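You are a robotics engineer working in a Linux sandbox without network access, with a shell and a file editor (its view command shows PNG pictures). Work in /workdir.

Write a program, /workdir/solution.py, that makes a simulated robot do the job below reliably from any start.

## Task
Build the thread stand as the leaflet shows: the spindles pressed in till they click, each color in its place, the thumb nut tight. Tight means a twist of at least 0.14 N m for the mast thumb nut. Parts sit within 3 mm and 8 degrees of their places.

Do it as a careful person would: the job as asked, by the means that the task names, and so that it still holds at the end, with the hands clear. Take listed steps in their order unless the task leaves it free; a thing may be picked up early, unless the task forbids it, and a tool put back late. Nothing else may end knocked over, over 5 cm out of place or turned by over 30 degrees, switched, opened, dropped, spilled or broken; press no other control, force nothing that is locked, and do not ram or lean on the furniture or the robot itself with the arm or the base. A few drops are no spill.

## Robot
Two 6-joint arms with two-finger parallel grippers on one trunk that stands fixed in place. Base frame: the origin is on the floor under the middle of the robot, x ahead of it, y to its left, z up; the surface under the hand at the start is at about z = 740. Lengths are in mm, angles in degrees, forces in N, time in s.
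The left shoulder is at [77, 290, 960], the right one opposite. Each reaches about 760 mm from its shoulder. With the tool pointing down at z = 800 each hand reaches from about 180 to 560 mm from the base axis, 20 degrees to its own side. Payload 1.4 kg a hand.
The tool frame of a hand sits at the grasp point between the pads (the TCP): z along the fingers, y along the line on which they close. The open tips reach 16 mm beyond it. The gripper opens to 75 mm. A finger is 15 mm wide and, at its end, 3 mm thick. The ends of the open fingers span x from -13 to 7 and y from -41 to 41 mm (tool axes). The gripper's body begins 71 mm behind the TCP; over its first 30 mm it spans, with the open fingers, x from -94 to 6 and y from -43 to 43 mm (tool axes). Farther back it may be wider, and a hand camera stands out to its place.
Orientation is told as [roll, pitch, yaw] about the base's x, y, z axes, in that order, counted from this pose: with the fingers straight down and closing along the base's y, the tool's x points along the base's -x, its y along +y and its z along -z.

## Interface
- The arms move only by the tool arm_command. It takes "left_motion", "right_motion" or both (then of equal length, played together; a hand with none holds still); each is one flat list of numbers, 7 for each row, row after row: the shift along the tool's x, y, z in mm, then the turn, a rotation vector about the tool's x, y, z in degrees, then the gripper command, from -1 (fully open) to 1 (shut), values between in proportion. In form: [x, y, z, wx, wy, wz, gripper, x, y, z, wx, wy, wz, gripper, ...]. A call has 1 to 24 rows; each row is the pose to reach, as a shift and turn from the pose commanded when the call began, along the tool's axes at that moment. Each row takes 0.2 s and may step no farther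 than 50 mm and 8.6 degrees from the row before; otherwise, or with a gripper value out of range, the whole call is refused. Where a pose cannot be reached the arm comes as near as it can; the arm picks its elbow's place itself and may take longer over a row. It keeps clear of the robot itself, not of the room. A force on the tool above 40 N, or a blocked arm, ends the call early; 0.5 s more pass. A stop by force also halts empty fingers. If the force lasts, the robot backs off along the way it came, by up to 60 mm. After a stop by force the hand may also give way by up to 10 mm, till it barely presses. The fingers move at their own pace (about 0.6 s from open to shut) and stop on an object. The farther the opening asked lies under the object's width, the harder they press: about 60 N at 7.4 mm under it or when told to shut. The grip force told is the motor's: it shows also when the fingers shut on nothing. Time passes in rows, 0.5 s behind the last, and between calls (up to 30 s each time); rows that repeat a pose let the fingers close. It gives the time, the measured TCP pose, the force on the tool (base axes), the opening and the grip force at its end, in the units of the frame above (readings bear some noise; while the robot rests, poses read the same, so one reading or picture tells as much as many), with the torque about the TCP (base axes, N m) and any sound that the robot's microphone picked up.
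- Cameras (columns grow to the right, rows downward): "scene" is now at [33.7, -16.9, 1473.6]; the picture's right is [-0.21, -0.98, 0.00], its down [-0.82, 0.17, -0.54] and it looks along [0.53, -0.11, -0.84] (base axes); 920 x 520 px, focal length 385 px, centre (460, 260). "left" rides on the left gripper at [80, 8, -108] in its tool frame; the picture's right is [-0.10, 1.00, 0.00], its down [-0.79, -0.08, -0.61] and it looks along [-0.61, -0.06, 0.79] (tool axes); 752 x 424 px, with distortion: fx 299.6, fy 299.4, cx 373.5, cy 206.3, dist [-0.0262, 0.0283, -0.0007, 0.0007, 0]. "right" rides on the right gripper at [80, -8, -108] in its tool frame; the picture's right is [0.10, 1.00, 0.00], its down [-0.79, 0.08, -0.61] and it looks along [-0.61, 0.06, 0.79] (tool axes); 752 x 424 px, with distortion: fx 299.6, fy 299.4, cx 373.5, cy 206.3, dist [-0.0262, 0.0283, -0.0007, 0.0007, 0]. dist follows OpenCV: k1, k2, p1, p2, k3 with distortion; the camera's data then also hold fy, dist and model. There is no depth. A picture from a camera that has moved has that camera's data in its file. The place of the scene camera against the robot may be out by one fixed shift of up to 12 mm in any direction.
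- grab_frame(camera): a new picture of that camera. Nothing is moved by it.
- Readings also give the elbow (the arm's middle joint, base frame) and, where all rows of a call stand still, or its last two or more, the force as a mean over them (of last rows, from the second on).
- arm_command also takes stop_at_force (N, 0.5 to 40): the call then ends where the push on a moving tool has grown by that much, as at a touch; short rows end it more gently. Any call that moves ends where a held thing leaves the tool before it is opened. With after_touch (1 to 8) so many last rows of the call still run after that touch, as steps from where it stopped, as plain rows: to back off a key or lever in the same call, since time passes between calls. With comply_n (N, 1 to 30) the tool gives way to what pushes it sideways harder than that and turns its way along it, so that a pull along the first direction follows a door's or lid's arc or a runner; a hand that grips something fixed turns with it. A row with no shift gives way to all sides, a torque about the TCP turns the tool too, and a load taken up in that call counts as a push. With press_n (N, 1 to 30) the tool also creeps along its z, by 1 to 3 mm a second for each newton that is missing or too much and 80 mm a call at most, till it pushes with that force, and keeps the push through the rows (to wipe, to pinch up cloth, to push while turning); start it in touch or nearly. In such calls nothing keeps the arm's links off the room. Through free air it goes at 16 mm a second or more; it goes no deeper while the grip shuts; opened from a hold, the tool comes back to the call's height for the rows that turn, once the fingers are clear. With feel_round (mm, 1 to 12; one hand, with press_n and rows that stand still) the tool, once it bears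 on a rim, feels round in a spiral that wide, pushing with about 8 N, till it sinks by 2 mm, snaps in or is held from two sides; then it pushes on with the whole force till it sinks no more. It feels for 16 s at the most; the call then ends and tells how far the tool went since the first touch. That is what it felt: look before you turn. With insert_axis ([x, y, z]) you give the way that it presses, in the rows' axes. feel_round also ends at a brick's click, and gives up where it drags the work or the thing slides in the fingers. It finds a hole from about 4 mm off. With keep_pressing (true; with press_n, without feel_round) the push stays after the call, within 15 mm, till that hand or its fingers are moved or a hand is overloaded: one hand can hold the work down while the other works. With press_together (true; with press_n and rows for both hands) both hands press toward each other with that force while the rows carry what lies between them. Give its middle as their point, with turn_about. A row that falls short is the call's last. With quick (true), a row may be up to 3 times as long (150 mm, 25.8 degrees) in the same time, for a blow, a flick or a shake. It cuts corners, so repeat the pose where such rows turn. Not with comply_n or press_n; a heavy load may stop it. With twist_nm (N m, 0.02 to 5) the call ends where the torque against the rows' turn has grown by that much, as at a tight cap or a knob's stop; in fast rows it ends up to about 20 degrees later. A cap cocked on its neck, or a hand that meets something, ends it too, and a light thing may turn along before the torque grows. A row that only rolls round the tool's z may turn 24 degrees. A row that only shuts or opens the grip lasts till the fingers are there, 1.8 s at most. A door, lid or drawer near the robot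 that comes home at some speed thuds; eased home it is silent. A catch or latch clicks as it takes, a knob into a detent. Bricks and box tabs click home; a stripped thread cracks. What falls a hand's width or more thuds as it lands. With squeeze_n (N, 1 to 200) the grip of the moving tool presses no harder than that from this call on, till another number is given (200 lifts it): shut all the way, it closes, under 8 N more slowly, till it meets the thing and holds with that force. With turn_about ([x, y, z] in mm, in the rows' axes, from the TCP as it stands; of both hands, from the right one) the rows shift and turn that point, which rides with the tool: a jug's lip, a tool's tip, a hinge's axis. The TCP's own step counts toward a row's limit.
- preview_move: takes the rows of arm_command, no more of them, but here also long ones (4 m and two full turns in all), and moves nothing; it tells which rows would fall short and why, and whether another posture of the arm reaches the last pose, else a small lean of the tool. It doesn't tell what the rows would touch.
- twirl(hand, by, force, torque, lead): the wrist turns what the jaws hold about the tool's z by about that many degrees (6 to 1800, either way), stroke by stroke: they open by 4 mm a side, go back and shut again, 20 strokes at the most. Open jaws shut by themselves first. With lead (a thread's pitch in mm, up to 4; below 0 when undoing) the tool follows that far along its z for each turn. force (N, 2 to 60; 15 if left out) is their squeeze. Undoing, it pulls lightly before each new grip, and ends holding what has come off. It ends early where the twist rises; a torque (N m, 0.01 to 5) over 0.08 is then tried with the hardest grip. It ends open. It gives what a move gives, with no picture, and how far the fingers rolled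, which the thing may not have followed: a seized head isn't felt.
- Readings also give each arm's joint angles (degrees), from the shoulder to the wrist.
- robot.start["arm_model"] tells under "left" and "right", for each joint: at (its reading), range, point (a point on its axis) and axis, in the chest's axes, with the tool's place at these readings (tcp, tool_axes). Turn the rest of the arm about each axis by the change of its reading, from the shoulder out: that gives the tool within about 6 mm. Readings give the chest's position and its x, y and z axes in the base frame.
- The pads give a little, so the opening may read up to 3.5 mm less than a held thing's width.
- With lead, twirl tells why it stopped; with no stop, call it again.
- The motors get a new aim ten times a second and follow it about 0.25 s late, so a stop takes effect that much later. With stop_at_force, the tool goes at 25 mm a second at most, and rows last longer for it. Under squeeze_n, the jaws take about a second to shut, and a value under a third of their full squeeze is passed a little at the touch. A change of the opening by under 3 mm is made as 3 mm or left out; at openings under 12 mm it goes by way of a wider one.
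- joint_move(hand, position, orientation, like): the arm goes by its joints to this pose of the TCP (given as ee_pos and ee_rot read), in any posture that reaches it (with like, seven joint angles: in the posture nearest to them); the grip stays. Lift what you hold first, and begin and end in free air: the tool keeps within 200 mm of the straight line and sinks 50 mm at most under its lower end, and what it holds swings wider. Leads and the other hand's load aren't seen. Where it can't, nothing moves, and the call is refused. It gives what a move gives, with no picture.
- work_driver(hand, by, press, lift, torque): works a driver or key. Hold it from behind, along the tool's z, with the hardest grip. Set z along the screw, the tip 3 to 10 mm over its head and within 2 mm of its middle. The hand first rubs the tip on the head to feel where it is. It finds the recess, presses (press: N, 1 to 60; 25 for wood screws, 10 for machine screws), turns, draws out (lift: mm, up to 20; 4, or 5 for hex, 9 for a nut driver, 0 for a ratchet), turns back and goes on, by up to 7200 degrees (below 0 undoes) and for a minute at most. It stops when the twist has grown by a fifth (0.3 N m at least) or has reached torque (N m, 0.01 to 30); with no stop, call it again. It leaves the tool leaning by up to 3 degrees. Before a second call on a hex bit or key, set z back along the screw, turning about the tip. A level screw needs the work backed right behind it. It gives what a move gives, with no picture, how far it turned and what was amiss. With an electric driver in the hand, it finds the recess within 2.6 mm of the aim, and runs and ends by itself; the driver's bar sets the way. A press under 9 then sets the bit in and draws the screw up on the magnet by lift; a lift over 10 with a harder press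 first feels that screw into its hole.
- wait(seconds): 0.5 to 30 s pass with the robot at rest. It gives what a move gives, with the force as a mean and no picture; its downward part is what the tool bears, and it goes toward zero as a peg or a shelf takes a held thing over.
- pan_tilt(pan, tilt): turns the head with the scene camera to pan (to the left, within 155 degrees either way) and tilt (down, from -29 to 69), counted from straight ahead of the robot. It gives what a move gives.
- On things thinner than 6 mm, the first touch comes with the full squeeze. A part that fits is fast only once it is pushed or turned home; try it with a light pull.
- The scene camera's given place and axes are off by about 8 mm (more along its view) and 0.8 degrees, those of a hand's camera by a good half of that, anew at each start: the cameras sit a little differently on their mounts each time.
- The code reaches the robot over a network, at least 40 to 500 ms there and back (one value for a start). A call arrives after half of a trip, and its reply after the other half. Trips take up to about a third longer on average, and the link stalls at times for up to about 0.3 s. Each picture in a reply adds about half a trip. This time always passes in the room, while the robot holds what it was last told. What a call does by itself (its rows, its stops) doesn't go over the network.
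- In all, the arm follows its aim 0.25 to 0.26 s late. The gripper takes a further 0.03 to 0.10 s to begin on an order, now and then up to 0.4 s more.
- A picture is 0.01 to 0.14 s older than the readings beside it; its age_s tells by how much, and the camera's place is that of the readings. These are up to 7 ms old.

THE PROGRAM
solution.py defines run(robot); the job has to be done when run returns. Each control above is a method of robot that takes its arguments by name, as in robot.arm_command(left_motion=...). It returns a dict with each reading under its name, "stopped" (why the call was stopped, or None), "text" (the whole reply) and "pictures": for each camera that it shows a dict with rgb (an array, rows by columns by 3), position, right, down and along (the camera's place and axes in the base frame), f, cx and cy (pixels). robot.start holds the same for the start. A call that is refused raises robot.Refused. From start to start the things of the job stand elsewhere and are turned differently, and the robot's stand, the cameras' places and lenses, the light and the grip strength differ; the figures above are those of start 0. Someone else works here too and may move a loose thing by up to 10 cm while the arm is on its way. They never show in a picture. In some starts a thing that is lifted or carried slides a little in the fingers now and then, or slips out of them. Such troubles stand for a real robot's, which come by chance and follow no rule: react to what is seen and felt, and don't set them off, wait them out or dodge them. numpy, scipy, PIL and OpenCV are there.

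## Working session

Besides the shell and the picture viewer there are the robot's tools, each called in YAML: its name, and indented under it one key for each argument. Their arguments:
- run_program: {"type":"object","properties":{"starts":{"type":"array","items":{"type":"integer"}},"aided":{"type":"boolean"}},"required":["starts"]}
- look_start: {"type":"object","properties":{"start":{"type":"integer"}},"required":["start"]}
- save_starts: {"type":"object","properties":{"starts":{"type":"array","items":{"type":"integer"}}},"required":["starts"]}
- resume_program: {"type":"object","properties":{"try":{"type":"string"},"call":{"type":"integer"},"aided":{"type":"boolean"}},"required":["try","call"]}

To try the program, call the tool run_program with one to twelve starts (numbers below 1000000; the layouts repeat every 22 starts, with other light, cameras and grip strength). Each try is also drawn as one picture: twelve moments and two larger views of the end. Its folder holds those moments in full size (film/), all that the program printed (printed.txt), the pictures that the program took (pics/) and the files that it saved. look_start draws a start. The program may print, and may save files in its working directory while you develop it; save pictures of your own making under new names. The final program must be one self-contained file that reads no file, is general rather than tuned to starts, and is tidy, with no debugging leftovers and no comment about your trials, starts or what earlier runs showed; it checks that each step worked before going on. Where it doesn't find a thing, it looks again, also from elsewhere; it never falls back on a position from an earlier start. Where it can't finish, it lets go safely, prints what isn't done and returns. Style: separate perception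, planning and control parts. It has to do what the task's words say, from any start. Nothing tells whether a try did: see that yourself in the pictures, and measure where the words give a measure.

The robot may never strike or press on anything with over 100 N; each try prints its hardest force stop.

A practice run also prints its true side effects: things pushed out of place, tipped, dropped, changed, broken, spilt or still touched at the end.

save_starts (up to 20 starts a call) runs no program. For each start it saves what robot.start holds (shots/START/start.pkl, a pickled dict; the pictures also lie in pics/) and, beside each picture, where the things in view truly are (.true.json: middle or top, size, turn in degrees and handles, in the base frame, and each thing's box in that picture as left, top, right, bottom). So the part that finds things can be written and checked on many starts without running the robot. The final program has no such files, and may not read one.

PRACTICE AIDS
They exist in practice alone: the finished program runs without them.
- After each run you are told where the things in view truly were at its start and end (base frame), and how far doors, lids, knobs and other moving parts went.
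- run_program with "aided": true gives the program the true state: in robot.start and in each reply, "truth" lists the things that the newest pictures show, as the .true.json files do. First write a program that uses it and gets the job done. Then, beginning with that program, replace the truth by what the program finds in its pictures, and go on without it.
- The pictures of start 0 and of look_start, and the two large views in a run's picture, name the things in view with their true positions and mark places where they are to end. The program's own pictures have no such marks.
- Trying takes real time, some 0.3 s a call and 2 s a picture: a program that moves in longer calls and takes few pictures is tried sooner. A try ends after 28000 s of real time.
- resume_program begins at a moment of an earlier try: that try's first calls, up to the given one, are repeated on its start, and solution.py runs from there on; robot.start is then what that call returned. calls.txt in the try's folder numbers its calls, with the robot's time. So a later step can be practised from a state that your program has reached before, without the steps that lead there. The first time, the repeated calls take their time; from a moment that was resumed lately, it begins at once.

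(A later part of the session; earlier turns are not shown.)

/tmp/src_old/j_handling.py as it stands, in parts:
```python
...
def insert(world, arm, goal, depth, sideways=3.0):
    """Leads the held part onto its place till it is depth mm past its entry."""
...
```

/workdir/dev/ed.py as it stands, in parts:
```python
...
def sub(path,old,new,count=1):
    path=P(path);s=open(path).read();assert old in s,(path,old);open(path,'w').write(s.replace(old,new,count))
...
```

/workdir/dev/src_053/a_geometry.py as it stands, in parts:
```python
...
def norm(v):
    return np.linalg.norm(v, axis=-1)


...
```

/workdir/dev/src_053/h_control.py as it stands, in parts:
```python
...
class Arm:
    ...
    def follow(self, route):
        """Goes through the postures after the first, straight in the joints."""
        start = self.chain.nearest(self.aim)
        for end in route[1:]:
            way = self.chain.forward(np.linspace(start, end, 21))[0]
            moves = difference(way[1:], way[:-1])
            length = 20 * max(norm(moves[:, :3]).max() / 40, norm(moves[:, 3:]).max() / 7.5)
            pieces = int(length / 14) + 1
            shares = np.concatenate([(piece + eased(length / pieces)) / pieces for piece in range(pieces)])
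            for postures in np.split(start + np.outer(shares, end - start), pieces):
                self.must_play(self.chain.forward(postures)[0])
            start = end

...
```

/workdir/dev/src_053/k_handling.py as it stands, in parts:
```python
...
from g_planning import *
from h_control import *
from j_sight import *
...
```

```bash
cd /workdir && awk '/^#(28[0-9]|29[0-9]|3[0-9][0-9]|4[0-9][0-9]) /' runs/053_start119/log.txt | grep -v "anchor\|lookout\| look \| base 0" | cut -c1-190 | head -120
```

```text
#280   closed spindle w 6.9 g 56.6 off [-0.4 -0.3  0.8  0.  -0.1  0.1]
#281   lifted spindle 30.0 21.0 0
#282    fit spindle [63] 0.66/112 [ 0.6  0.2 -0.4 -0.1  0.  -0. ]  base [-0.2  0.4 -0.1]
#285   ! arm_command stopped in row 6 (right hand): the held thing left the tool; the commanded pose is now the measured one
#287 MISHAP the spindle slipped out of the right hand @ check_hold < play < must_play < follow < travel < carry_over < line_up < enter < put_in < install
#293   recognise spindle [64] sup [0.38] lvl True lead 0.25 ev 43 - [-134.  -40.   -5.] 
#296   recognise spindle [64, 65] sup [0.53 0.45] lvl True lead 0.79 ev 142 SURE [-132.  -38.   -4.] 
#296  PLAN spindle [-132.  -38.   -4.] right final=True cost 12.0 az125 tilt23 lean-0 hold az0 tilt70 lean0 to [-26. -75.  18.]
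#300    fit spindle [66] 0.60/152 [-0.3 -0.1  0.1  0.   0.   0.4]  base [-0.2  0.3 -0. ]
#302    fit spindle [67] 0.61/166 [-0.1  0.1  0.2 -0.  -0.  -0.2]  base [-0.2  0.3 -0. ]
#306   closed spindle w 6.7 g 56.9 off [-0.7  0.8 -1.   0.2  0.2 -0.1]
#307   lifted spindle 30.0 26.0 0
#308   WEAK find spindle sup 0.32 n 158 
#308   WEAK find spindle sup 0.36 n 154 
#308    fit spindle [68] 0.38/130 [ 0.1 -0.3 -6.5 -2.1 -1.4 -0.1]  base [-0.2  0.4 -0. ]
#316    fit spindle [69, 70] 0.44/125 0.05/144 [ 0.1  0.3 -0.7  0.8 -1.5  0.1]  base [-0.2  0.4 -0. ]
#316   measured 2 1 2.99
#316   line_up spindle miss [ 0.4 -1.9 -9.2 -1.   0.9 -0. ] 
#329    fit spindle [71, 72, 73, 74] 0.42/102 0.10/147 0.21/128 0.04/149 [ 1.2  1.4  3.   2.1 -2.9  0.3]  base [-0.2  0.4 -0. ]
#329   measured 4 1 3.0
#329   line_up spindle miss [-2.2 -1.4 -4.6 -1.   1.3 -0. ] 
#338    fit spindle [75, 76, 77, 78] 0.44/55 0.11/133 0.12/137 0.11/138 [-1.2 -0.9 -0.  -5.9  6.9  0.1]  base [-0.2  0.4 -0. ]
#338   measured 4 1 3.0
#338   line_up spindle miss [ 9.   7.6  8.9  7.6 -9.3  0. ] 
#345   WEAK find spindle sup 0.00 n 0 
#345   WEAK find spindle sup 0.00 n 0 
#345 MISHAP the spindle doesn't show in the hand @ __init__ < measure_held < line_up < enter < put_in < install
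#347   lifted spindle 10 0.0 10
#349   lifted spindle 10 5.0 5
#351   lifted spindle 10 15.0 0
#360    fit spindle [80] 0.53/106 [-0.2  0.3  0.5  0.4 -5.5 -1.1]  base [-0.2  0.4 -0. ]
#371   set_down spindle 
#379   recognise spindle [81] sup [0.4] lvl False lead 0.31 ev 31 - [-157.   86.   10.] 
#381   recognise spindle [81, 82] sup [0.25 0.52] lvl False lead 0.27 ev 57 - [-157.   91.    3.] 
#384   recognise spindle [81, 82, 83] sup [0.48 0.58 0.53] lvl True lead 0.61 ev 155 SURE [-160.   95.   -4.] 
#384  PLAN spindle [-160.   95.   -4.] left final=False cost 5.2 az-178 tilt3 lean-0 hold az0 tilt90 lean0 to [-200.  224.   -3.]
#391   WEAK find spindle sup 0.32 n 194 
#392 MISHAP the spindle isn't where it was @ take < fetch < install
#399   recognise spindle [85] sup [0.3] lvl True lead 0.17 ev 25 - [-160.   92.   -4.] 
#401   recognise spindle [85, 86] sup [0.48 0.58] lvl True lead 0.66 ev 140 SURE [-160.   95.   -4.] 
#401  PLAN spindle [-160.   95.   -4.] left final=False cost 5.3 az-178 tilt3 lean-0 hold az0 tilt90 lean0 to [-200.  224.   -3.]
#408   WEAK find spindle sup 0.34 n 196 
#408    fit spindle [87] 0.38/171 [ 0.5  3.9 -0.  -0.   0.  -0. ]  base [-0.   0.4 -0.1]
#410   WEAK find spindle sup 0.36 n 216 
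#410    fit spindle [88] 0.35/191 [-0.9 -4.6 -0.  -0.   0.  -1.2]  base [-0.   0.4 -0.1]
#416   closed spindle w 6.9 g 57.1 off [ 0.2 -0.7 -0.7 -0.1  0.  -0.1]
#417   lifted spindle 30.0 24.0 0
#421    fit spindle [89] 0.54/146 [-0.1 -0.2  0.2  0.  -0.   0.1]  base [-0.   0.4 -0.1]
#428   set_down spindle 
#431   recognise spindle [90] sup [0.4] lvl True lead 0.30 ev 43 - [-175.  249.   -4.] 
#434   recognise spindle [90, 91] sup [0.4  0.34] lvl True lead 0.73 ev 78 - [-174.  244.   -3.] 
#440   recognise spindle [92] sup [0.36] lvl True lead 0.21 ev 40 - [-176.  248.   -4.] 
#443   recognise spindle [92, 93] sup [0.43 0.61] lvl True lead 0.59 ev 113 SURE [-173.  243.   -5.] 
#443  PLAN spindle [-173.  243.   -5.] left final=True cost 9.4 az-151 tilt32 lean-0 hold az0 tilt61 lean0 to [-26. -74.  18.]
#447   WEAK find spindle sup 0.39 n 175 
#447    fit spindle [94] 0.43/153 [-2.9  2.7  0.  -0.   0.   0.3]  base [-0.   0.5 -0.1]
#449    fit spindle [95] 0.42/170 [-0.4 -0.   0.1 -0.   0.   0.1]  base [-0.   0.5 -0.1]
#453   closed spindle w 6.9 g 57.1 off [-0.4 -0.5  0.8 -0.2  0.2 -0.1]
#454   lifted spindle 30.0 25.0 0
#455    fit spindle [96] 0.52/121 [ 0.4  0.2  1.6 -1.   1.8  0. ]  base [-0.   0.5 -0.1]
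#460   WEAK find spindle sup 0.36 n 166 
#462    fit spindle [97, 98] 0.36/130 0.61/101 [-1.   0.9  0.1  0.4  0.5  0. ]  base [-0.   0.5 -0.1]
#462   measured 2 2 0.46
#462   line_up spindle miss [ -0.4  -1.4 -10.3   1.    1.2  -0. ] 
#466   WEAK find spindle sup 0.39 n 162 
#467    fit spindle [99, 100] 0.39/129 0.64/101 [-1.3  1.1  0.   0.2  0.3  0. ]  base [ 0.   0.5 -0.1]
#467   measured 2 2 0.47
#467   line_up spindle miss [-0.6 -0.2 -1.3  0.3  0.5 -0. ] 
#469   bear off[-1.1  0.4  8.1  0.4  0.3 -0. ] push[-0.5  0.4 -1.7] F[ 0.5 -1.2 -0.8] w6.9
#470   slid off[ 0.3 -0.1  1.2 -0.3 -0.6 -0.2] push[ 1.3 -1.5 -1.3] F[-0.9  0.3  0.8] w6.9
#475    fit spindle [101, 102] 0.61/138 0.58/111 [ 0.  -0.3  1.5 -0.2  0.2 -0. ]  base [ 0.3  0.6 -0.2]
#475   seated spindle [ 0.02 -0.34  1.48 -0.16  0.16 -0.01] 0.6130673510933693 0.6210177312393337 [-0.01 -0.3   1.41 -0.01  0.32 -0.01]
#475 MISHAP the spindle hasn't clicked yet @ install
#487    fit spindle [103, 104] 0.55/127 0.60/123 [-0.2 -0.4  1.3  0.3  0.2 -0. ]  base [ 0.3  0.6 -0.2]
#487   seated spindle [-0.16 -0.36  1.33  0.33  0.24 -0.  ] 0.5927763119303117 0.5883172172618267 [-0.15 -0.35  1.18  0.31  0.22  0.  ]
#487  PLAN spindle [-25. -75.  50.] right final=True cost 0.0 az10 tilt35 lean0 hold az0 tilt35 lean0 to [-25. -74.  18.]
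#493    fit spindle [105] 0.74/134 [ 0.2  0.3 -0.  -0.4 -0.1 -0. ]  base [ 0.3  0.5 -0.2]
#495    fit spindle [106] 0.75/138 [ 0.2  0.2 -0.  -0.1 -0.2 -0. ]  base [ 0.3  0.6 -0.2]
```

```bash
cd /workdir && python3 - <<'E'
import sys; sys.path.insert(0,'dev')
from ed import *
sub('h_control','norm(moves[:, 3:]).max() / 7.5)','norm(moves[:, 3:]).max() / 7.2)')
E
cat src/k_handling.py src/l_finding.py
```

```text
from contextlib import suppress
import numpy as np
from a_geometry import *
from c_things import *
from f_world import *
from g_planning import *
from h_control import *
from j_sight import *
from tracing import trace

# ======================================================================== control: handling the parts

HOVER = 7.0


def parking_reading(arm):
    return tool_pose((220, 430 * arm.side, 1010), 25 * arm.side)


def travel(world, arm, T):
    posture = arm.postures_for(T)
    route = arm.chain.slack(posture) > -1 and plan_route(arm, world, posture)
    if not route:
        arm.snags.append(posture)
        raise Mishap(f"the {arm.name} arm has no free way")
    arm.follow(route)


def park(world, arm):
    if norm(place_of(arm.reading) - place_of(parking_reading(arm))) > 20:
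        travel(world, arm, arm.calibration.true_pose(parking_reading(arm)))


def other_arm(world, arm):
    return next(other for other in world.arms if other is not arm)


def post_lookout(world, arms, target, **wishes):
    """Sends the arm that is best placed for it to look at the target. Gives that arm, or None."""
    plans = [plan for arm in arms for plan in plan_lookout(arm, world, target, **wishes)]
    for cost, arm, tool in sorted(plans, key=lambda plan: plan[0])[:30:3]:
        route = plan_route(arm, world, arm.postures_for(tool))
        trace("lookout", arm, cost, tool, route)
        if route:
            arm.follow(route)
            return arm
    return None


def rock_flat(arm, grip):
    """Rocks the fingers on a bar that they hold by its corners, pressing it down, till it lies flat on the pads."""
    for angle in (4, 7, 10):
        if arm.opening > grip.width + 1:
            turns = np.outer(angle * np.sin(np.linspace(0, 2 * np.pi, 13)), arm.aim[:3, 1])
            arm.must_play(np.r_[arm.loaded(nudged(arm.aim, np.c_[0 * turns, turns]), -4 * Z), [arm.aim]])
            trace("note", "rocked", angle, arm.opening)


def let_go(arm):
    """Opens the fingers round what they hold, and backs off."""
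    arm.relax()
    arm.held = None
    arm.open_to(arm.release_opening)
    arm.glide(backed(arm.tool, BACK_OFF), pace=6.0)


def lift(world, arm, rise):
    """Raises the held part. Where it binds, it is rocked under a light pull; if it doesn't come clear, it is let go."""
    part, start = arm.held, arm.lead
    rocking = np.r_[3 * heading(45.0 * np.arange(16)), np.zeros((1, 3))]
    arm.shift(rise * Z, pace=5.0)
    for _ in range(6):
        height = place_of(part.T - start)[2]
        trace("note", "lifted", part.name, rise, height.round(), rise_needed(world, part))
        if not rise_needed(world, part):
            return
        poses = nudged(start, np.c_[np.outer(np.linspace(height, height + 10, len(rocking)), Z), rocking])
        arm.relax()
        arm.must_play(arm.loaded(arm.calibration.reading_for(poses @ inverse(arm.in_hand)), 1.5 * Z))
    let_go(arm)
    part.level, part.doubt = False, 12.0
    raise Mishap(f"the {part.name} doesn't come free")


def take(world, part, transfer, rise=LIFT):
    """Grips the part as planned and lifts it."""
    arm, grip, planned = transfer.arm, transfer.grip, part.middle
    park(world, other_arm(world, arm))
    arm.release_opening = opening_for(part.kind, grip)
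    arm.open_to(arm.release_opening)
    travel(world, arm, backed(part.T @ transfer.tool_on_part, BACK_OFF))
    for distance in (18, 3):
        if not see_lying(world, arm, part) or norm(part.middle - planned) > 14:
            part.doubt = 12.0
            arm.glide(backed(arm.tool, 30))
            raise Mishap(f"the {part.name} isn't where it was")
        arm.glide(backed(part.T @ transfer.tool_on_part, distance), pace=5.0)
    tool = part.T @ transfer.tool_on_part
    arm.settle(tool, across=1.0, along=1.2)
    arm.close(part.kind.squeeze)
    trace("closed", arm, part, tool)
    if grip.twist:
        rock_flat(arm, grip)
    if not grip.fits(arm.opening):
        part.doubt = 8.0
        part.shunned.append(grip)
        arm.open_to(arm.release_opening)
        arm.glide(backed(tool, BACK_OFF))
        raise Mishap(f"the fingers missed the {part.name}")
    off = difference(inverse(arm.tool) @ tool, np.eye(4)) * (1, 0, 1, 0, 1, 0)
    arm.hold(part, nudged(np.eye(4), off) @ inverse(grip.holding), not transfer.final)
    if rise:
        lift(world, arm, rise)
    if transfer.final:
        see_held(world, arm)
        check_grip(arm)


def shove(world, part, plan):
    """Moves the part along its support with the shut fingertips."""
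    arm, way, planned = plan.arm, plan.way, part.middle
    trace("drag", part, arm, plan.tool, way)
    park(world, other_arm(world, arm))
    arm.open_to(PINCH_OPENING)
    travel(world, arm, shifted(plan.tool, LIFT * Z))
    if not see_lying(world, arm, part) or norm(part.middle - planned) > 8:
        part.doubt = 12.0
        raise Mishap(f"the {part.name} isn't where it was")
    tool = shifted(plan.tool, part.middle - planned)
    arm.close(10)
    arm.glide(shifted(tool, 5 * Z), pace=5.0)
    arm.settle(shifted(tool, 4 * Z), across=1.0, along=2.0)
    start = shifted(arm.aim, (place_of(tool - arm.tool)[2] - plan.load / 2) * Z)
    shifts = np.outer(np.r_[0, 0, 0, eased(norm(way) / 4), 1], way @ axes_of(arm.calibration.robot_base))
    forces = -plan.load * np.outer(np.minimum(np.arange(len(shifts)) / 2, 1), Z)
    arm.must_play(arm.loaded(shifted(start, shifts), forces))
    trace("slid", arm, shifted(tool, way))
    arm.glide(shifted(arm.tool, LIFT * Z), pace=5.0)
    arm.open_to(PINCH_OPENING)
    part.suspect(shifted(part.T, way))


def check_grip(arm):
    if arm.needs_regrip:
        raise Mishap(f"the {arm.held.name} has slid in the fingers")


def height_over(goal, T):
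    return (place_of(T) - place_of(goal)) @ axis_of(goal)


def raised(goal, height):
    return shifted(goal, height * axis_of(goal))


def carry_over(world, arm, goal, rise):
    """Brings the held part to rise mm over the goal, turned as suits the arm."""
    goal = plan_placing(arm, world, goal, rise)
    if goal is None:
        raise Mishap(f"the {arm.held.name} lies badly in the hand")
    travel(world, arm, raised(goal, rise) @ inverse(arm.in_hand))


def set_down(world, arm, goal):
    """Puts the held part down on a level support."""
    part = arm.held
    goal = plan_laying(arm, world, goal)
    if goal is None:
        raise Mishap(f"the {part.name} lies badly in the hand")
    travel(world, arm, shifted(goal, LIFT * Z) @ inverse(arm.in_hand))
    with suppress(Mishap):
        see_held(world, arm)
    goal = part.kind.like(goal, part.T)
    arm.glide(shifted(goal, HOVER * Z) @ inverse(arm.in_hand), pace=5.0)
    arm.settle(shifted(goal, 5 * Z), across=2.0)
    arm.shift(-9 * Z, pace=2.0)
    let_go(arm)
    part.doubt = 8.0
    trace("set_down", part)


def put_aside(world, arm, is_urgent=True):
    """Puts the held part down at a free spot. Unless that is urgent, it is kept if it can't be laid at rest."""
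    goal = plan_parting(arm, world, is_urgent)
    if goal is not None:
        set_down(world, arm, goal)
    elif is_urgent:
        raise Mishap(f"the {arm.held.name} can't be put down")


def withdraw(world, arm):
    """Takes the hand, and what it holds, clear of whatever it is near."""
    if arm.held:
        arm.relax()
        lift(world, arm, rise_needed(world, arm.held))
    elif room_round(world, arm.shape, arm.tool) < 10:
        arm.open_to(max(arm.opening, arm.release_opening))
        arm.glide(backed(arm.tool, BACK_OFF), pace=6.0)
from contextlib import suppress
import numpy as np
from k_handling import *
from tracing import trace

# ======================================================================== control: looking for things

HEAD_POSES = ((0, 55), (18, 48), (-18, 48), (0, 42), (0, 65))


def survey_room(link, world):
    """Finds the board, the base and what stands about, and reads the leaflet. Gives the cones' colours in order."""
    for pan, tilt in HEAD_POSES:
        link.call("pan_tilt", pan=pan, tilt=tilt)
        view = link.view("scene")
        board = find_board(view)
        leaflet = board and read_leaflet(view.at(board[1]))
        if leaflet:
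            break
    else:
        raise Mishap("the parts board and the leaflet don't show")
    (robot_base, camera), (colours, sheet) = board, leaflet
    for arm in world.arms:
        arm.calibration = Calibration(arm.chain, robot_base, arm.posture)
        arm.update()
    world.head = Head(link, camera)
    world.fixtures = [(TRUNK, robot_base), (BEYOND_TABLE, np.eye(4))]
    world.clutter = [(shape, np.eye(4)) for shape in (sheet, *Survey(view.at(camera), world).clutter())]
    return colours


def free_arms(world):
    return [arm for arm in world.arms if not arm.held]


def clear_view(world):
    """A picture from the head with the free arms out of the way."""
    for arm in free_arms(world):
        park(world, arm)
    return world.head.view()


def find_stand(world, view):
    """Follows the base to where the head's picture shows it, if it has moved. Tells whether it shows."""
    T = find_base(view, world)
    if T is not None and (np.abs(difference(T, world.base)) > (2.5, 2.5, 2.5, 1.5, 1.5, 1.5)).any():
        world.move_base(T)
    return T is not None


def calibrate(world, arm):
    """Finds where the hand's camera sits and how the arm's readings are off, by looking at the base."""
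    mount, good_looks = None, 0
    looks = ((0, 0, 60, 290), (0, 60, 40, 225), (30, 130, 70, 225), (0, 0, 45, 360), (0, 40, 70, 290))
    for x, y, elevation, distance in looks:
        if post_lookout(world, [arm], apply(world.base, (x, y * arm.side, 10)), elevation=elevation, distance=distance):
            if mount is None:
                mount = find_camera_mount(arm.link.view(arm.name), arm.side, arm.opening)
                arm.mount = arm.mount if mount is None else mount
            good_looks += see_stand(world, arm)
        if good_looks == 3:
            return park(world, arm)
    raise Mishap(f"the {arm.name} hand's camera doesn't show the base")


def locate(world, part):
    """Takes a close look at a part whose place is roughly known, and more from elsewhere if in doubt.

    Tells whether it is there.
    """
    recognition = (LongRecognition if part.kind.long else Recognition)(world, part)
    for _ in range(recognition.LOOKS):
        arm = post_lookout(world, free_arms(world), recognition.focus, subjects=[part], sights=recognition.sights)
        if arm is None:
            break
        recognition.add(placed_view(world, arm))
        if recognition.is_sure:
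            part.T, part.level, part.doubt = recognition.best.T, recognition.best.is_level, 2.0
            return True
        if recognition.is_hopeless:
            break
    return False


def leads(world, part):
    """Rough poses of a lost part: by what is new to the head's camera, by all it shows, then by the hands' cameras."""
    view, last = clear_view(world), part.lost_at
    find_stand(world, view)
    if part.backdrop:
        yield from Survey(view, world, part.backdrop).spots(part)[:3]
    yield from Survey(view, world).spots(part)[:3]
    targets = np.array([(0, 0, 0), (140, 0, 0), (-170, 0, 0), *zip(*grid((-120, 120), (-200, 200), 0)), (-40, 380, 0),
                        (-40, -380, 0)])
    for target in [last * (1, 1, 0), *targets[np.argsort(norm(targets - last))]]:
        arm = post_lookout(world, free_arms(world), target * 1.0, distance=290.0)
        if arm:
            yield from Survey(placed_view(world, arm), world).spots(part)[:2]


def search_for(world, part):
    """Looks all over the table for a part that isn't where it was thought to be."""
    part.lose()
    tried = 2 * part.dead_ends
    for T in leads(world, part):
        middle = apply(T, part.shape.middle)
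        if sum(norm(middle - other) < 10 + part.shape.radius / 3 for other in tried) < 1 + (len(tried) > 8):
            tried.append(middle)
            part.suspect(T)
            if locate(world, part):
                return
            part.T = None
    part.dead_ends.clear()
    raise Mishap(f"the {part.name} doesn't show anywhere")


def spot_parts(world, view):
    """Gives each part that has no pose yet a rough one, by the head's picture."""
    survey = Survey(view, world)
    for part in world.parts:
        part.backdrop = Snapshot(view)
        if part.T is None:
            part.suspect(next(iter(survey.spots(part)), None))


def make_sure_of(world, part):
    if part.T is None or part.doubt > 2 and not locate(world, part):
        search_for(world, part)


def bring_within_reach(world, part):
    """Makes sure where the part lies, and draws it nearer while it is too far out for a good grip."""
    make_sure_of(world, part)
    for _ in range(3):
        plan = is_far_out(world, part) and plan_drag(world, part)
        if not plan:
            break
        shove(world, part, plan)
        make_sure_of(world, part)


def take_stock(world, *without):
    """Looks over the table from the head, and finds again what has been moved."""
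    view = clear_view(world)
    if not find_stand(world, view) and not (post_lookout(world, world.arms[:1], place_of(world.base), distance=290.0)
                                            and see_stand(world, world.arms[0])):
        raise Mishap("the base doesn't show")
    loose = world.placed(*world.seated, *without)
    for part in loose:
        if seems_moved(view, part):
            trace("note", "moved?", part.name)
            part.doubt = 12.0
    for part in loose:
        with suppress(Mishap):
            make_sure_of(world, part)
            part.backdrop = Snapshot(view)
    return view


def is_found_in_place(world, part, place):
    """Whether a part that was last known to be close to its place sits in it, by a good look from both hands."""
    target = apply(world.pose_of(place), part.shape.middle)
    if norm((part.whereabouts - target)[:2]) > 30:
        return False
    arms, sights = [], []
    for arm in world.arms:
        if post_lookout(world, [arm], target, subjects=[part, place.host], sights=sights, elevation=40.0):
            arms.append(arm)
            sights.append(target - place_of(arm.tool @ arm.mount))
    return sits_in_place(world, arms, part, place)


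def unseen_parts(world):
    """The seated parts that don't show in their places from any side, but for those that the cones cover."""
    unseen = [part for part in world.seated if part.kind not in (SPINDLE, HOLDER)]
    for arm, height in ((arm, height) for height in (60, 160, 10) for arm in world.arms):
        target = apply(world.base, (20, 30 * arm.side, height))
        if unseen and post_lookout(world, [arm], target, subjects=world.seated, elevation=35.0, distance=225.0):
            shown = seen_in_place(world, arm)
            unseen = [part for part in unseen if part not in shown]
            park(world, arm)
    return unseen
```

```bash
cd /workdir && cat src/g_planning.py
```

```text
import copy
from itertools import product
import numpy as np
from scipy.sparse.csgraph import dijkstra
from a_geometry import *
from c_things import *
from f_world import *

# ======================================================================== planning

BACK_OFF = 50.0
LIFT = 30.0
REGRIP_COST = 7.0
PINCH_OPENING = 24.0


def backed(tools, distance):
    """The tools drawn back and upward from what lies between their fingers."""
    closing = tools[..., :3, 1]
    upward = unit(Z - closing[..., 2:] * closing)
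    return shifted(tools, distance * unit(upward - axis_of(tools)))


def cheapest(plans):
    """Of pairs of a cost and a plan, the plan that costs least; None if none can be done."""
    cost, plan = min(plans, key=lambda pair: pair[0], default=(np.inf, None))
    return plan if np.isfinite(cost) else None


def opening_for(kind, grip):
    return float(min(2 * round(grip.span / 2 + kind.play), FULL_OPENING))


def forearm_gaps(arm, postures, obstacles):
    joints = apply(arm.calibration.robot_base, arm.chain.forward(postures)[1])
    points = np.concatenate([np.linspace(joints[:, 2], joints[:, 3], 8), joints[None, :, 4]])
    return np.array([shape.distance(apply(inverse(T), points)).min(0) - FOREARM_RADIUS for shape, T, _ in obstacles])


def posture_costs(arm, world, tools, without, least_slack):
    q = arm.postures_for(tools)
    slack = arm.chain.slack(q)
    cost = (np.maximum(14 - slack, 0) / 7) ** 2
    cost += ((q[:, 4] - 90) / 45) ** 2 + (q[:, 5] / 100) ** 2 + (q[:, 0] / 50) ** 4
    cost += sum(8 * np.exp(-(norm(q - snag) / 30) ** 2) for snag in arm.snags)
    cost[slack < least_slack] = np.inf
    free = np.isfinite(cost)
    if free.any():
        cost[free] += np.where(forearm_gaps(arm, q[free], world.obstacles(arm, *without)).min(0) > 5, 0, np.inf)
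    return cost


def crowding_costs(shape, poses, world, without, room=0.0):
    """What it costs for the shape to be at each of the poses; it may come close to the supports."""
    cost = np.zeros(len(poses))
    for other, where, doubt in [(*support, None) for support in world.supports()] + world.obstacles(*without):
        free = np.isfinite(cost)
        gaps = shape.gaps(poses[free], other, where, room + (1.0 if doubt is None else 10 + doubt)) - room
        if doubt is None:
            cost[free] += np.where(gaps > 0.2, 0, np.inf)
        else:
            cost[free] += np.where(gaps > 1 + doubt / 4, (np.maximum(10 + doubt - gaps, 0) / 7) ** 2, np.inf)
    return cost


def holding_costs(arm, world, part, T, tools, openings, rise, least_slack):
    """What it costs for the arm to be at each tool pose by the part at T, to raise it, and to back off from it."""
    without = [part, *world.arms]
    stations = [tools, backed(tools, BACK_OFF), shifted(tools, rise * Z), backed(tools, 20),
                shifted(tools, rise / 2 * Z)]
    cost = np.zeros(len(tools))
    for station in stations[:3]:
        free = np.isfinite(cost)
        if free.any():
            cost[free] = np.maximum(cost[free], posture_costs(arm, world, station[free], without, least_slack))
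    for opening in np.unique(openings):
        hand = hand_shape(arm.side, opening)
        chosen = np.flatnonzero(np.isfinite(cost) & (openings == opening))
        crowding = np.zeros(len(chosen))
        for i, station in enumerate(stations):
            free = np.isfinite(crowding)
            poses = station[chosen[free]]
            here = crowding_costs(hand, poses, world, without)
            if i in (0, 1, 3) and part is not arm.held:
                here[hand.gaps(poses, part.shape, T, 1.0) < 0.2] = np.inf
            crowding[free] = np.maximum(crowding[free], here)
        cost[chosen] += crowding
        free = chosen[np.isfinite(crowding)]
        for support in world.supports()[1:]:  # a finger that passes close by an edge may land on it
            cost[free] += 2 * (4 - hand.gaps(shifted(tools[free], 4 * Z), *support, 4.0))
    return cost


class Access:
    """For each of a part's grips, the tool's pose and what it costs an arm to take the part at T, or leave it there."""

    def __init__(self, arm, world, part, T, taking, wanted=True, rise=LIFT, least_slack=1.5):
        kind = part.kind
        tools = T @ kind.turns @ np.array([grip.closing if taking else grip.holding for grip in kind.grips])[:, None]
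        openings = np.broadcast_to([[opening_for(kind, grip)] for grip in kind.grips], tools.shape[:2])
        outward = unit((place_of(T) - arm.shoulder) * (1, 1, 0))
        tried = (axis_of(tools)[..., 2] < 0.2) & (tools[..., :3, 0] @ unit(outward + Z) < 0.3) & np.c_[wanted]
        costs = np.full(tried.shape, np.inf)
        costs[tried] = holding_costs(arm, world, part, T, tools[tried], openings[tried], rise, least_slack)
        if taking and not kind.stands:
            turned = np.isfinite(costs) & np.c_[[grip.cant != 0 for grip in kind.grips]]
            gripped = (tools @ inverse(np.array([grip.holding for grip in kind.grips]))[:, None])[turned]
            costs[turned] += crowding_costs(part.shape, shifted(gripped, 5 * Z), world, [part, *world.arms])
        self.arm, self.T, self.costs = arm, T, costs.min(1)
        self.usable = np.isfinite(self.costs)
        self.tools = tools[np.arange(len(tools)), costs.argmin(1)]


class Transfer:
    """Picking a part up and putting it down, with one arm and one grip."""

    def __init__(self, part, pick, place, final):
        costs = pick.costs + place.costs + [grip.cost + 3 * part.shunned.count(grip) for grip in part.kind.grips]
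        best = costs.argmin()
        self.arm, self.grip, self.cost, self.final = pick.arm, part.kind.grips[best], costs[best], final
        self.tool_on_part, self.goal = inverse(pick.T) @ pick.tools[best], place.T


def free_spots(world, part, arm):
    """Places on a level support, handy for the arm, that have room for the part and the hand."""
    xs, ys = grid(range(300, 521, 20), range(-400, 401, 20))
    points = apply(arm.calibration.robot_base, np.c_[xs, ys, 0 * xs])
    points[:, 2] = [support_level(point) for point in points]
    room = np.minimum(np.abs(BOARD_PLAN.distance(points)) + 25, TABLE_WIDTH / 2 - np.abs(points[:, 1]) - 60)
    for shape, T, doubt in [(BEARERS, np.eye(4), 0), (RACK, np.eye(4), 0), *world.obstacles(part, *world.arms)]:
        room = np.minimum(room, shape.distance(apply(inverse(T), points + 12 * Z)) - doubt)
    reach = norm((points - arm.shoulder)[:, :2])
    costs = (np.maximum(part.shape.radius + 70 - room, 0) / 15) ** 2 + ((reach - 400) / 50) ** 2
    costs += norm(points - part.middle) / 200
    spots = []
    for point in points[np.argsort(costs)]:
        if len(spots) < 3 and all(norm(point - spot) > 110 for spot in spots):
            spots.append(point)
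    return spots


def open_azimuths(world, part, spot, tilt):
    """The directions in which the part has room to rest at the spot with this tilt."""
    azimuths = np.arange(0, 1 if tilt % 180 == 0 and part.kind.round else 360, 30)
    rests = np.array([part.kind.resting(spot + 2 * Z, tilt, azimuth) for azimuth in azimuths])
    return azimuths[np.isfinite(crowding_costs(part.shape, rests, world, [part, *world.arms]))]


def plan_staging(world, part, places=(), limit=np.inf):
    """The best transfer to a free spot, given the accesses to the goal; None unless all in all it costs under limit."""
    kind, best = part.kind, None
    handy = np.array([grip.cost < 1 for grip in kind.grips])
    picks = [Access(arm, world, part, part.T, True) for arm in world.arms]
    for tilt, last_tilt in kind.rests.items():
        for pick in (pick for pick in picks if pick.usable.any()):
            for spot in free_spots(world, part, pick.arm)[:3 if tilt == 0 and kind.round else 2]:
                for azimuth in open_azimuths(world, part, spot, tilt):
                    rest, lying = kind.resting(spot, tilt, azimuth), kind.resting(spot, last_tilt, azimuth)
                    first = Transfer(part, pick, Access(pick.arm, world, part, rest, False, pick.usable), False)
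                    if first.cost + REGRIP_COST >= limit or norm(difference(kind.like(lying, part.T), part.T)) < 15:
                        continue
                    again = [Access(arm, world, part, lying, True, kind.sound | handy) for arm in world.arms]
                    onward = [Transfer(part, *pair, True).cost for pair in zip(again, places)]
                    onward += [3 * REGRIP_COST + access.costs[handy].min() for access in again] + [9 * REGRIP_COST]
                    if first.cost + REGRIP_COST + min(onward) < limit:
                        best, limit = first, first.cost + REGRIP_COST + min(onward)
        if best and limit < 9 * REGRIP_COST:
            break
        if best:
            limit -= 3 * REGRIP_COST  # the later tilts are less steady
    return best


def plan_transfer(world, part, goal, rise):
    """The first transfer on the cheapest way to bring the part to its goal, or None."""
    places = [Access(arm, world, part, goal, False, part.kind.sound, rise, 4.0) for arm in world.arms]
    direct = min((Transfer(part, Access(place.arm, world, part, part.T, True, place.usable), place, True)
                  for place in places), key=lambda transfer: transfer.cost)
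    is_good = direct.cost < (1.5 if part.kind.round else 4) * REGRIP_COST
    staging = None if is_good else plan_staging(world, part, places, direct.cost)
    return staging or (direct if np.isfinite(direct.cost) else None)


def stays_handy(world, part, stand):
    """Whether a hand could still take the part well with all of the stand (shapes and poses) built."""
    later = copy.copy(world)
    later.fixtures = world.fixtures + stand
    later.parts = [other for other in world.parts if other.kind is part.kind]
    return any(Access(arm, later, part, part.T, True, part.kind.sound).costs.min() < 4 for arm in world.arms)


def plan_placing(arm, world, goal, rise):
    """The best of the goal's like poses for the part as it now lies in the hand, or None."""
    part = arm.held
    goals = goal @ part.kind.turns
    openings = np.full(len(goals), arm.release_opening)
    costs = holding_costs(arm, world, part, goal, goals @ inverse(arm.in_hand), openings, rise, 1.5)
    return goals[costs.argmin()] if np.isfinite(costs.min()) else None


def plan_laying(arm, world, goal):
    """The same for a goal on a support, which is left a little higher if the fingers would meet the support first."""
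    goals = (plan_placing(arm, world, shifted(goal, height * Z), LIFT) for height in (0, 3, 6))
    return next((goal for goal in goals if goal is not None), None)


def plan_parting(arm, world, is_urgent):
    """A pose at a free spot in which the arm can leave what it holds: at rest or, if need be, low over it; or None."""
    part = arm.held
    spots = free_spots(world, part, arm)
    goals = [part.kind.resting(spot, tilt, azimuth) for tilt in part.kind.rests for spot in spots
             for azimuth in open_azimuths(world, part, spot, tilt)]
    goals += [part.kind.lying(spot + height * Z, turn_about(Z, azimuth) @ axes_of(part.T))
              for height in (0, 10, 20) for spot in spots for azimuth in range(0, 360, 30) if is_urgent]
    return next((goal for goal in goals if plan_laying(arm, world, goal) is not None), None)


def room_round(world, shape, T, *without):
    solids = [(BASE, world.base), *world.supports(), *world.occluders(*without)]
    return min(shape.gaps(T[None], *solid)[0] for solid in solids)


def rise_needed(world, part):
    """By how much the part has to be raised to be clear of everything; 0 also where raising it wouldn't help."""
    rises = (rise for rise in range(0, 90, 5) if room_round(world, part.shape, shifted(part.T, rise * Z), part) > 4)
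    return next(rises, 0)


def reach_to(world, points):
    """How far out from the nearer shoulder the points are."""
    return np.min([norm((points - arm.shoulder)[..., :2]) for arm in world.arms], 0)


def is_far_out(world, part):
    """Whether a round part stands so far out that no hand gets a good grip on it."""
    if not (part.kind.round and part.level) or reach_to(world, part.middle) < 640:
        return False
    costs = [grip.cost for grip in part.kind.grips]
    return min((Access(arm, world, part, part.T, True).costs + costs).min() for arm in world.arms) > 4.5


class Shove:
    """Moving a part without a grip: the arm's shut fingertips go from tip along the way, bearing down with load N."""

    def __init__(self, arm, world, part, tip, way, load, tilts):
        without = [part, *world.arms]
        azimuths, tilts, leans = grid(bearing(part.middle - arm.shoulder) + steps(30, 10), tilts, steps(45, 15))
        axes = turn_about(Z, azimuths) @ turn_about(X, leans) @ turn_about(-Y, tilts) @ DOWN
        tools = pose(axes, tip) @ at(*-FINGERTIP)
        is_clear = gripper_shape(0).gaps(tools, part.shape, part.T, 2.0) > (-3 if load else 1)
        costs, crowding = np.where(is_clear, (leans / 25) ** 2, np.inf), np.zeros(len(tools))
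        for share, rise in ((0, 0), (1, 0), (0.5, 0), (0, LIFT), (1, LIFT), (0.25, 0), (0.75, 0)):
            free = np.isfinite(costs + crowding)
            if free.any():
                hand = hand_shape(arm.side, PINCH_OPENING if rise else 0)
                station = shifted(tools[free], share * way + rise * Z)
                costs[free] += 0.7 * posture_costs(arm, world, station, without, 1.5)
                crowding[free] = np.maximum(crowding[free], crowding_costs(hand, station, world, without))
        costs += 1.5 * crowding + np.minimum(crowding, 2) ** 2
        self.arm, self.way, self.load, self.height = arm, way, load, tip[2]
        self.tool, self.cost = tools[costs.argmin()], 0.6 * costs.min()


def drag_by_top(arm, world, part, way, tilts):
    top = (*part.middle[:2], apply(part.T, part.shape.samples)[:, 2].max())
    return Shove(arm, world, part, top, way, 2.0, tilts)


def plan_drag(world, part):
    """A shove by the top of a part that lies far out, which draws it nearer; or None."""
    plans = []
    for arm in world.arms:
        angles, lengths = grid(bearing(arm.shoulder - part.middle) + steps(70, 10), range(15, 61, 5))
        ways = lengths[:, None] * heading(angles)
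        gains = reach_to(world, part.middle) - norm((part.middle + ways - arm.shoulder)[:, :2])
        for share in (0.5, 1.1):
            gains -= crowding_costs(part.shape, shifted(part.T, share * ways + Z), world, [part, *world.arms])
        gains[[support_level(part.middle + 1.3 * way) != support_level(part.middle) for way in ways]] = -np.inf
        if gains.max() > 6:
            drag = drag_by_top(arm, world, part, ways[gains.argmax()], range(45, 80, 2))
            plans.append((drag.cost - gains.max() / 4, drag))
    return cheapest(plans)


def handiness(world, part, points):
    """For each place where the part's middle might be, the room round it, less some for being far from the arms."""
    things = [(RACK, np.eye(4), 0), *world.obstacles(part, *world.arms)]
    room = 0
    for height, enough in ((0, 40), (60, 90)):
        gaps = [shape.distance(apply(inverse(T), points + height * Z)) for shape, T, _ in things]
        room += np.min(gaps, 0).clip(0, enough)
    return room - ((reach_to(world, points) - 400) / 25) ** 2


def shoves_along(world, part, way):
    """Shoves by the top of a round part that stands, which would dodge a push; else against the part's side."""
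    if part.kind.stands and abs(axis_of(part.T)[2]) > 0.98:
        return [drag_by_top(arm, world, part, way, range(10, 80, 5)) for arm in world.arms]
    body = apply(part.T, part.shape.samples) - part.middle
    extent = -(body[np.abs(np.cross(body, unit(way))[:, 2]) < 9] @ unit(way)).min()
    return [Shove(arm, world, part, part.middle - (extent + run_up) * unit(way) + height * Z, way + run_up * unit(way),
                  0.0, range(0, 66, 8)) for arm, run_up, height in product(world.arms, (7, 16), (-3, 1))]


def plan_push(world, part):
    """A shove that brings a part that is hemmed in to where a hand can take it, or more into the open; or None."""
    angles, lengths = grid(bearing(axis_of(part.T)) + np.arange(0, 360, 20), (25, 50, 85, 130))
    ways = lengths[:, None] * heading(angles)
    gains = handiness(world, part, part.middle + ways) - handiness(world, part, part.middle[None])
    for shape, T, *_ in world.supports() + world.obstacles(part, *world.arms):
        for share in np.linspace(0.125, 1, 8):
            gains[part.shape.gaps(shifted(part.T, share * ways + 3 * Z), shape, T, 1.0) < -1.5] = -np.inf
    plans = []
    for gain, way in sorted(zip(gains, ways), key=lambda pair: -pair[0]):
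        if gain < 3 or len(plans) == 5:
            break
        push = cheapest((each.cost + each.height / 2, each) for each in shoves_along(world, part, way))
        if push:
            is_freed = any(Access(arm, world, part, shifted(part.T, way), True).usable.any() for arm in world.arms)
            plans.append((push.cost - gain / 8 - 10 * is_freed, push))
    return cheapest(plans)


def plan_strokes(world, nut):
    """An arm, and the grip and the turns about the nut's axis with which it can best turn the nut clockwise."""
    plans, without = [], [nut, *world.arms]
    for arm in world.arms:
        angles = bearing(place_of(nut.T) - arm.shoulder) + steps(90, 3)[::-1]
        for tilt in (45, 50, 55, 60, 65, 70):
            grip = Grip(over_tips(4.5, 7, tilt), 28, 7, tilt)
            tools = pose(turn_about(Z, angles), place_of(nut.T)) @ grip.holding
            costs = posture_costs(arm, world, tools, without, 7.0)
            costs += crowding_costs(hand_shape(arm.side, opening_for(NUT, grip)), tools, world, without)
            free = np.flatnonzero(np.isfinite(costs))
            arc = max(np.split(free, np.flatnonzero(np.diff(free) > 1) + 1), key=len)
            while len(arc) > 38:
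                arc = arc[1:] if costs[arc[0]] > costs[arc[-1]] else arc[:-1]
            if len(arc) > 8:
                plans.append((tilt / 5 - len(arc), (arm, grip, angles[arc[0]], angles[arc[-1]])))
    return cheapest(plans)


def plan_pinch(world, bar, goal):
    """An arm and a tool pose at which its fingers shut on an outer wire of the bar, with the bar at goal; or None."""
    grips = [Grip((-48, y, 4), 2.5, 8, tilt, lean, cost=tilt_cost(tilt, 55) + (lean / 20) ** 2)
             for y in (-75, 75) for tilt in range(30, 71, 10) for lean in (-15, 0, 15)]
    tools = goal @ np.array([grip.holding for grip in grips])
    openings = np.full(len(tools), PINCH_OPENING)
    plans = []
    for arm in world.arms:
        costs = holding_costs(arm, world, bar, goal, tools, openings, 0.0, 3.0)
        plans += [(cost + grip.cost, (arm, tool)) for grip, tool, cost in zip(grips, tools, costs)]
    return cheapest(plans)


def plan_lookout(arm, world, target, subjects=(), sights=(), elevation=55.0, distance=200.0):
    """Tool poses from which the camera sees the target well, from other sides than sights; each after its cost."""
    azimuths, tilts, dips, distances = grid(bearing(target - arm.shoulder) + steps(75, 15), range(0, 76, 15), (12, 24),
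                                            (180, 225, 290, 360))
    tools = tool_pose(np.zeros(3), azimuths, tilts)
    cameras = tools @ arm.mount
    lines = (axes_of(cameras) @ turn_about(X, dips))[..., 2]
    eyes = target - distances[:, None] * lines
    tools = shifted(tools, eyes - place_of(cameras))
    costs = posture_costs(arm, world, tools, (), 4.0) + np.abs(distances - distance) / 50
    costs += ((90 - angle_between(lines, -Z) - elevation) / 25) ** 2
    for sight in sights:
        costs += (np.maximum(np.abs(angle_between(lines, sight) - 90) - 35, 0) / 12) ** 2
    for probe in target + 8 * np.r_[np.eye(3), -np.eye(3)[:2]]:
        hidden = [shape.hides(apply(inverse(T), probe), apply(inverse(T), eyes))
                  for shape, T in world.occluders(*subjects) + world.grippers(arm)]
        costs += 1.5 * np.any(hidden, 0)
    free = np.isfinite(costs)
    costs[free] += crowding_costs(arm.shape, tools[free], world, [arm], room=12.0)
    return [(costs[i], arm, tools[i]) for i in np.flatnonzero(np.isfinite(costs))]


def fall_hazards(world, part, poses):
    """How bad it would be for the part to fall from each of the poses: from high up, askew, onto things or far out."""
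    middles = apply(poses, part.shape.middle)
    below = middles * (1, 1, 0) + 8 * Z
    things = [(RACK, np.eye(4), 0), *world.obstacles(part, *world.arms)]
    room = np.min([shape.distance(apply(inverse(T), below)) for shape, T, _ in things], 0)
    upset = np.exp(-room.clip(0) / 25) + (0 in part.kind.rests) * np.minimum(angle_between(axis_of(poses), Z) / 25, 1)
    return 1 + (middles[..., 2] / 70) ** 2 * (1 + upset) + (np.maximum(reach_to(world, middles) - 520, 0) / 50) ** 2


class Airspace:
    """The postures through which an arm, with what it holds, may pass on its way to the goal posture.

    They keep room mm from things and headroom more over the supports. From its ends a way gains that room by the slope.
    """

    def __init__(self, arm, world, goal, room, headroom, slope):
        self.arm, self.world, self.room, self.slope = arm, world, room, slope
        self.ends, self.random = np.array([arm.posture, goal]), np.random.default_rng(room)
        self.bodies = [(arm.shape, np.eye(4))] + ([(arm.held.shape, arm.in_hand)] if arm.held else [])
        self.obstacles = [(*support, headroom) for support in world.supports()[:2]] + world.obstacles(arm, arm.held)
        self.snags = [snag for snag in arm.snags if norm(snag - self.ends).min() > 15]
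        self.end_gaps, self.end_tools = self._gaps(self.ends), arm.tools_at(self.ends)

    def _gaps(self, postures):
        tools = self.arm.tools_at(postures)
        return np.r_[[shape.gaps(tools @ offset, other, where, self.room + doubt) - doubt
                      for shape, offset in self.bodies for other, where, doubt in self.obstacles],
                     forearm_gaps(self.arm, postures, self.obstacles)]

    def holds(self, postures):
        apart = np.maximum(norm(place_of(self.arm.tools_at(postures))[:, None] - place_of(self.end_tools)) - 15, 0)
        needed = np.minimum((self.end_gaps[:, None] - 1.5 + self.slope * apart).min(-1), self.room - 0.1)
        return np.all([*(self._gaps(postures) >= needed), *(norm(postures - snag) > 12 for snag in self.snags)], 0)

    def is_open(self, a, b):
        return self.holds(np.linspace(a, b, int(np.abs(b - a).max() / 2) + 3)).all()

    def _corners(self):
        """Postures at which a way may turn."""
        arm, (start, goal) = self.arm, self.end_tools
        tools = [shifted(T, up * Z + back * way) for T in (start, goal)
                 for way in (unit((arm.shoulder - place_of(T)) * (1, 1, 0)), -axis_of(T))
                 for up, back in ((50, 0), (90, 30), (150, 80), (25, 60), (90, 140), (220, 140))]
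        if arm.held:
            asides = self.random.normal((-30, 0, 70, 0, 0, 0), (70, 70, 50, 12, 12, 15), (80, 6))
            tools += list(nudged(nudged(start, np.linspace(0, difference(goal, start), 80)), asides))
        detours = self.random.normal((0, -15, 0, 0, 0, 0), (12, 18, 18, 20, 15, 25), (40, 6))
        corners = np.unique(np.r_[arm.postures_for(np.array(tools)), np.linspace(*self.ends, 40) + detours], axis=0)
        corners = corners[arm.chain.slack(corners) > 1]
        return corners[self.holds(corners)]

    def _lengths(self, a, b):
        return self._hazards(a, b) if self.arm.held else norm((a - b) * (1, 1, 0.8, 0.5, 0.5, 0.3)) + 8

    def short_route(self):
        if self.is_open(*self.ends):
            return list(self.ends)
        nodes = np.r_[self.ends, self._corners()]
        lengths, legs = np.zeros((len(nodes),) * 2), np.triu_indices(len(nodes), 1)
        lengths[legs] = self._lengths(nodes[legs[0]], nodes[legs[1]])
        checked = set()
        for _ in range(400 if self.arm.held else 120):
            distances, before = dijkstra(lengths, directed=False, indices=1, return_predecessors=True)
            if not np.isfinite(distances[0]):
                break
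            route = [0]
            while route[-1] != 1:
                route.append(before[route[-1]])
            unchecked = (leg for leg in zip(route, route[1:]) if leg not in checked)
            blocked = next((leg for leg in unchecked if not self.is_open(*nodes[list(leg)])), None)
            if blocked is None:
                return list(nodes[route])
            checked.update(zip(route, route[1:route.index(blocked[1])]))
            lengths[blocked] = lengths[blocked[::-1]] = 0
        return None

    def _hazards(self, a, b):
        """The hazard of a fall, summed along each of the legs from a to b."""
        arm = self.arm
        tools = arm.calibration.robot_base @ arm.chain.forward(np.linspace(a, b, 9))[0]
        poses = nudged(tools, arm.calibration.error(arm.posture)) @ arm.in_hand
        lengths = norm(difference(poses[2::2], poses[:-2:2]) * (1, 1, 1, 2, 2, 2)) + 5
        return (fall_hazards(self.world, arm.held, poses[1::2]) * lengths).sum(0)

    def _safer_corner(self, before, corner, after, reach):
        sizes = reach * self.random.uniform(size=(120, 1)) * (1, 1, 1, 0.2, 0.2, 0.25)
        corners = self.arm.postures_for(nudged(self.arm.tools_at(corner), self.random.normal(0, sizes)))
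        corners = np.r_[[corner], corners[self.arm.chain.slack(corners) > 2]]
        hazards = self._hazards(before, corners) + self._hazards(corners, after)
        corners = corners[np.argsort(hazards)[:(hazards < hazards[0]).sum() + 1]]
        safer = corners[self.holds(corners)][:24:3]
        return next((each for each in safer if self.is_open(before, each) and self.is_open(each, after)), corner)

    def lowered(self, route):
        """The route with its corners moved so that the held part has less far to fall."""
        while len(route) < 5:
            worst = self._hazards(route[:-1], route[1:]).argmax()
            route.insert(worst + 1, (route[worst] + route[worst + 1]) / 2)
        for reach, i in product((100, 70, 50, 30), range(1, len(route) - 1)):
            route[i] = self._safer_corner(*route[i - 1:i + 2], reach)
        for i in range(len(route) - 2, 0, -1):
            before, corner, after = route[i - 1:i + 2]
            is_idle = self._hazards(before, after) < self._hazards(before, corner) + self._hazards(corner, after)
            if is_idle and self.is_open(before, after):
                del route[i]
        return route


def plan_route(arm, world, goal):
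    """Postures that lead the arm to the goal posture clear of everything, with what it holds kept low; or None."""
    for margins in ((20, 50, 0.2), (14, 15, 0.12), (7, 5, 0.05)):
        airspace = Airspace(arm, world, goal, *margins)
        route = airspace.short_route()
        if route:
            return airspace.lowered(route) if arm.held and len(route) > 2 else route
    return None
```

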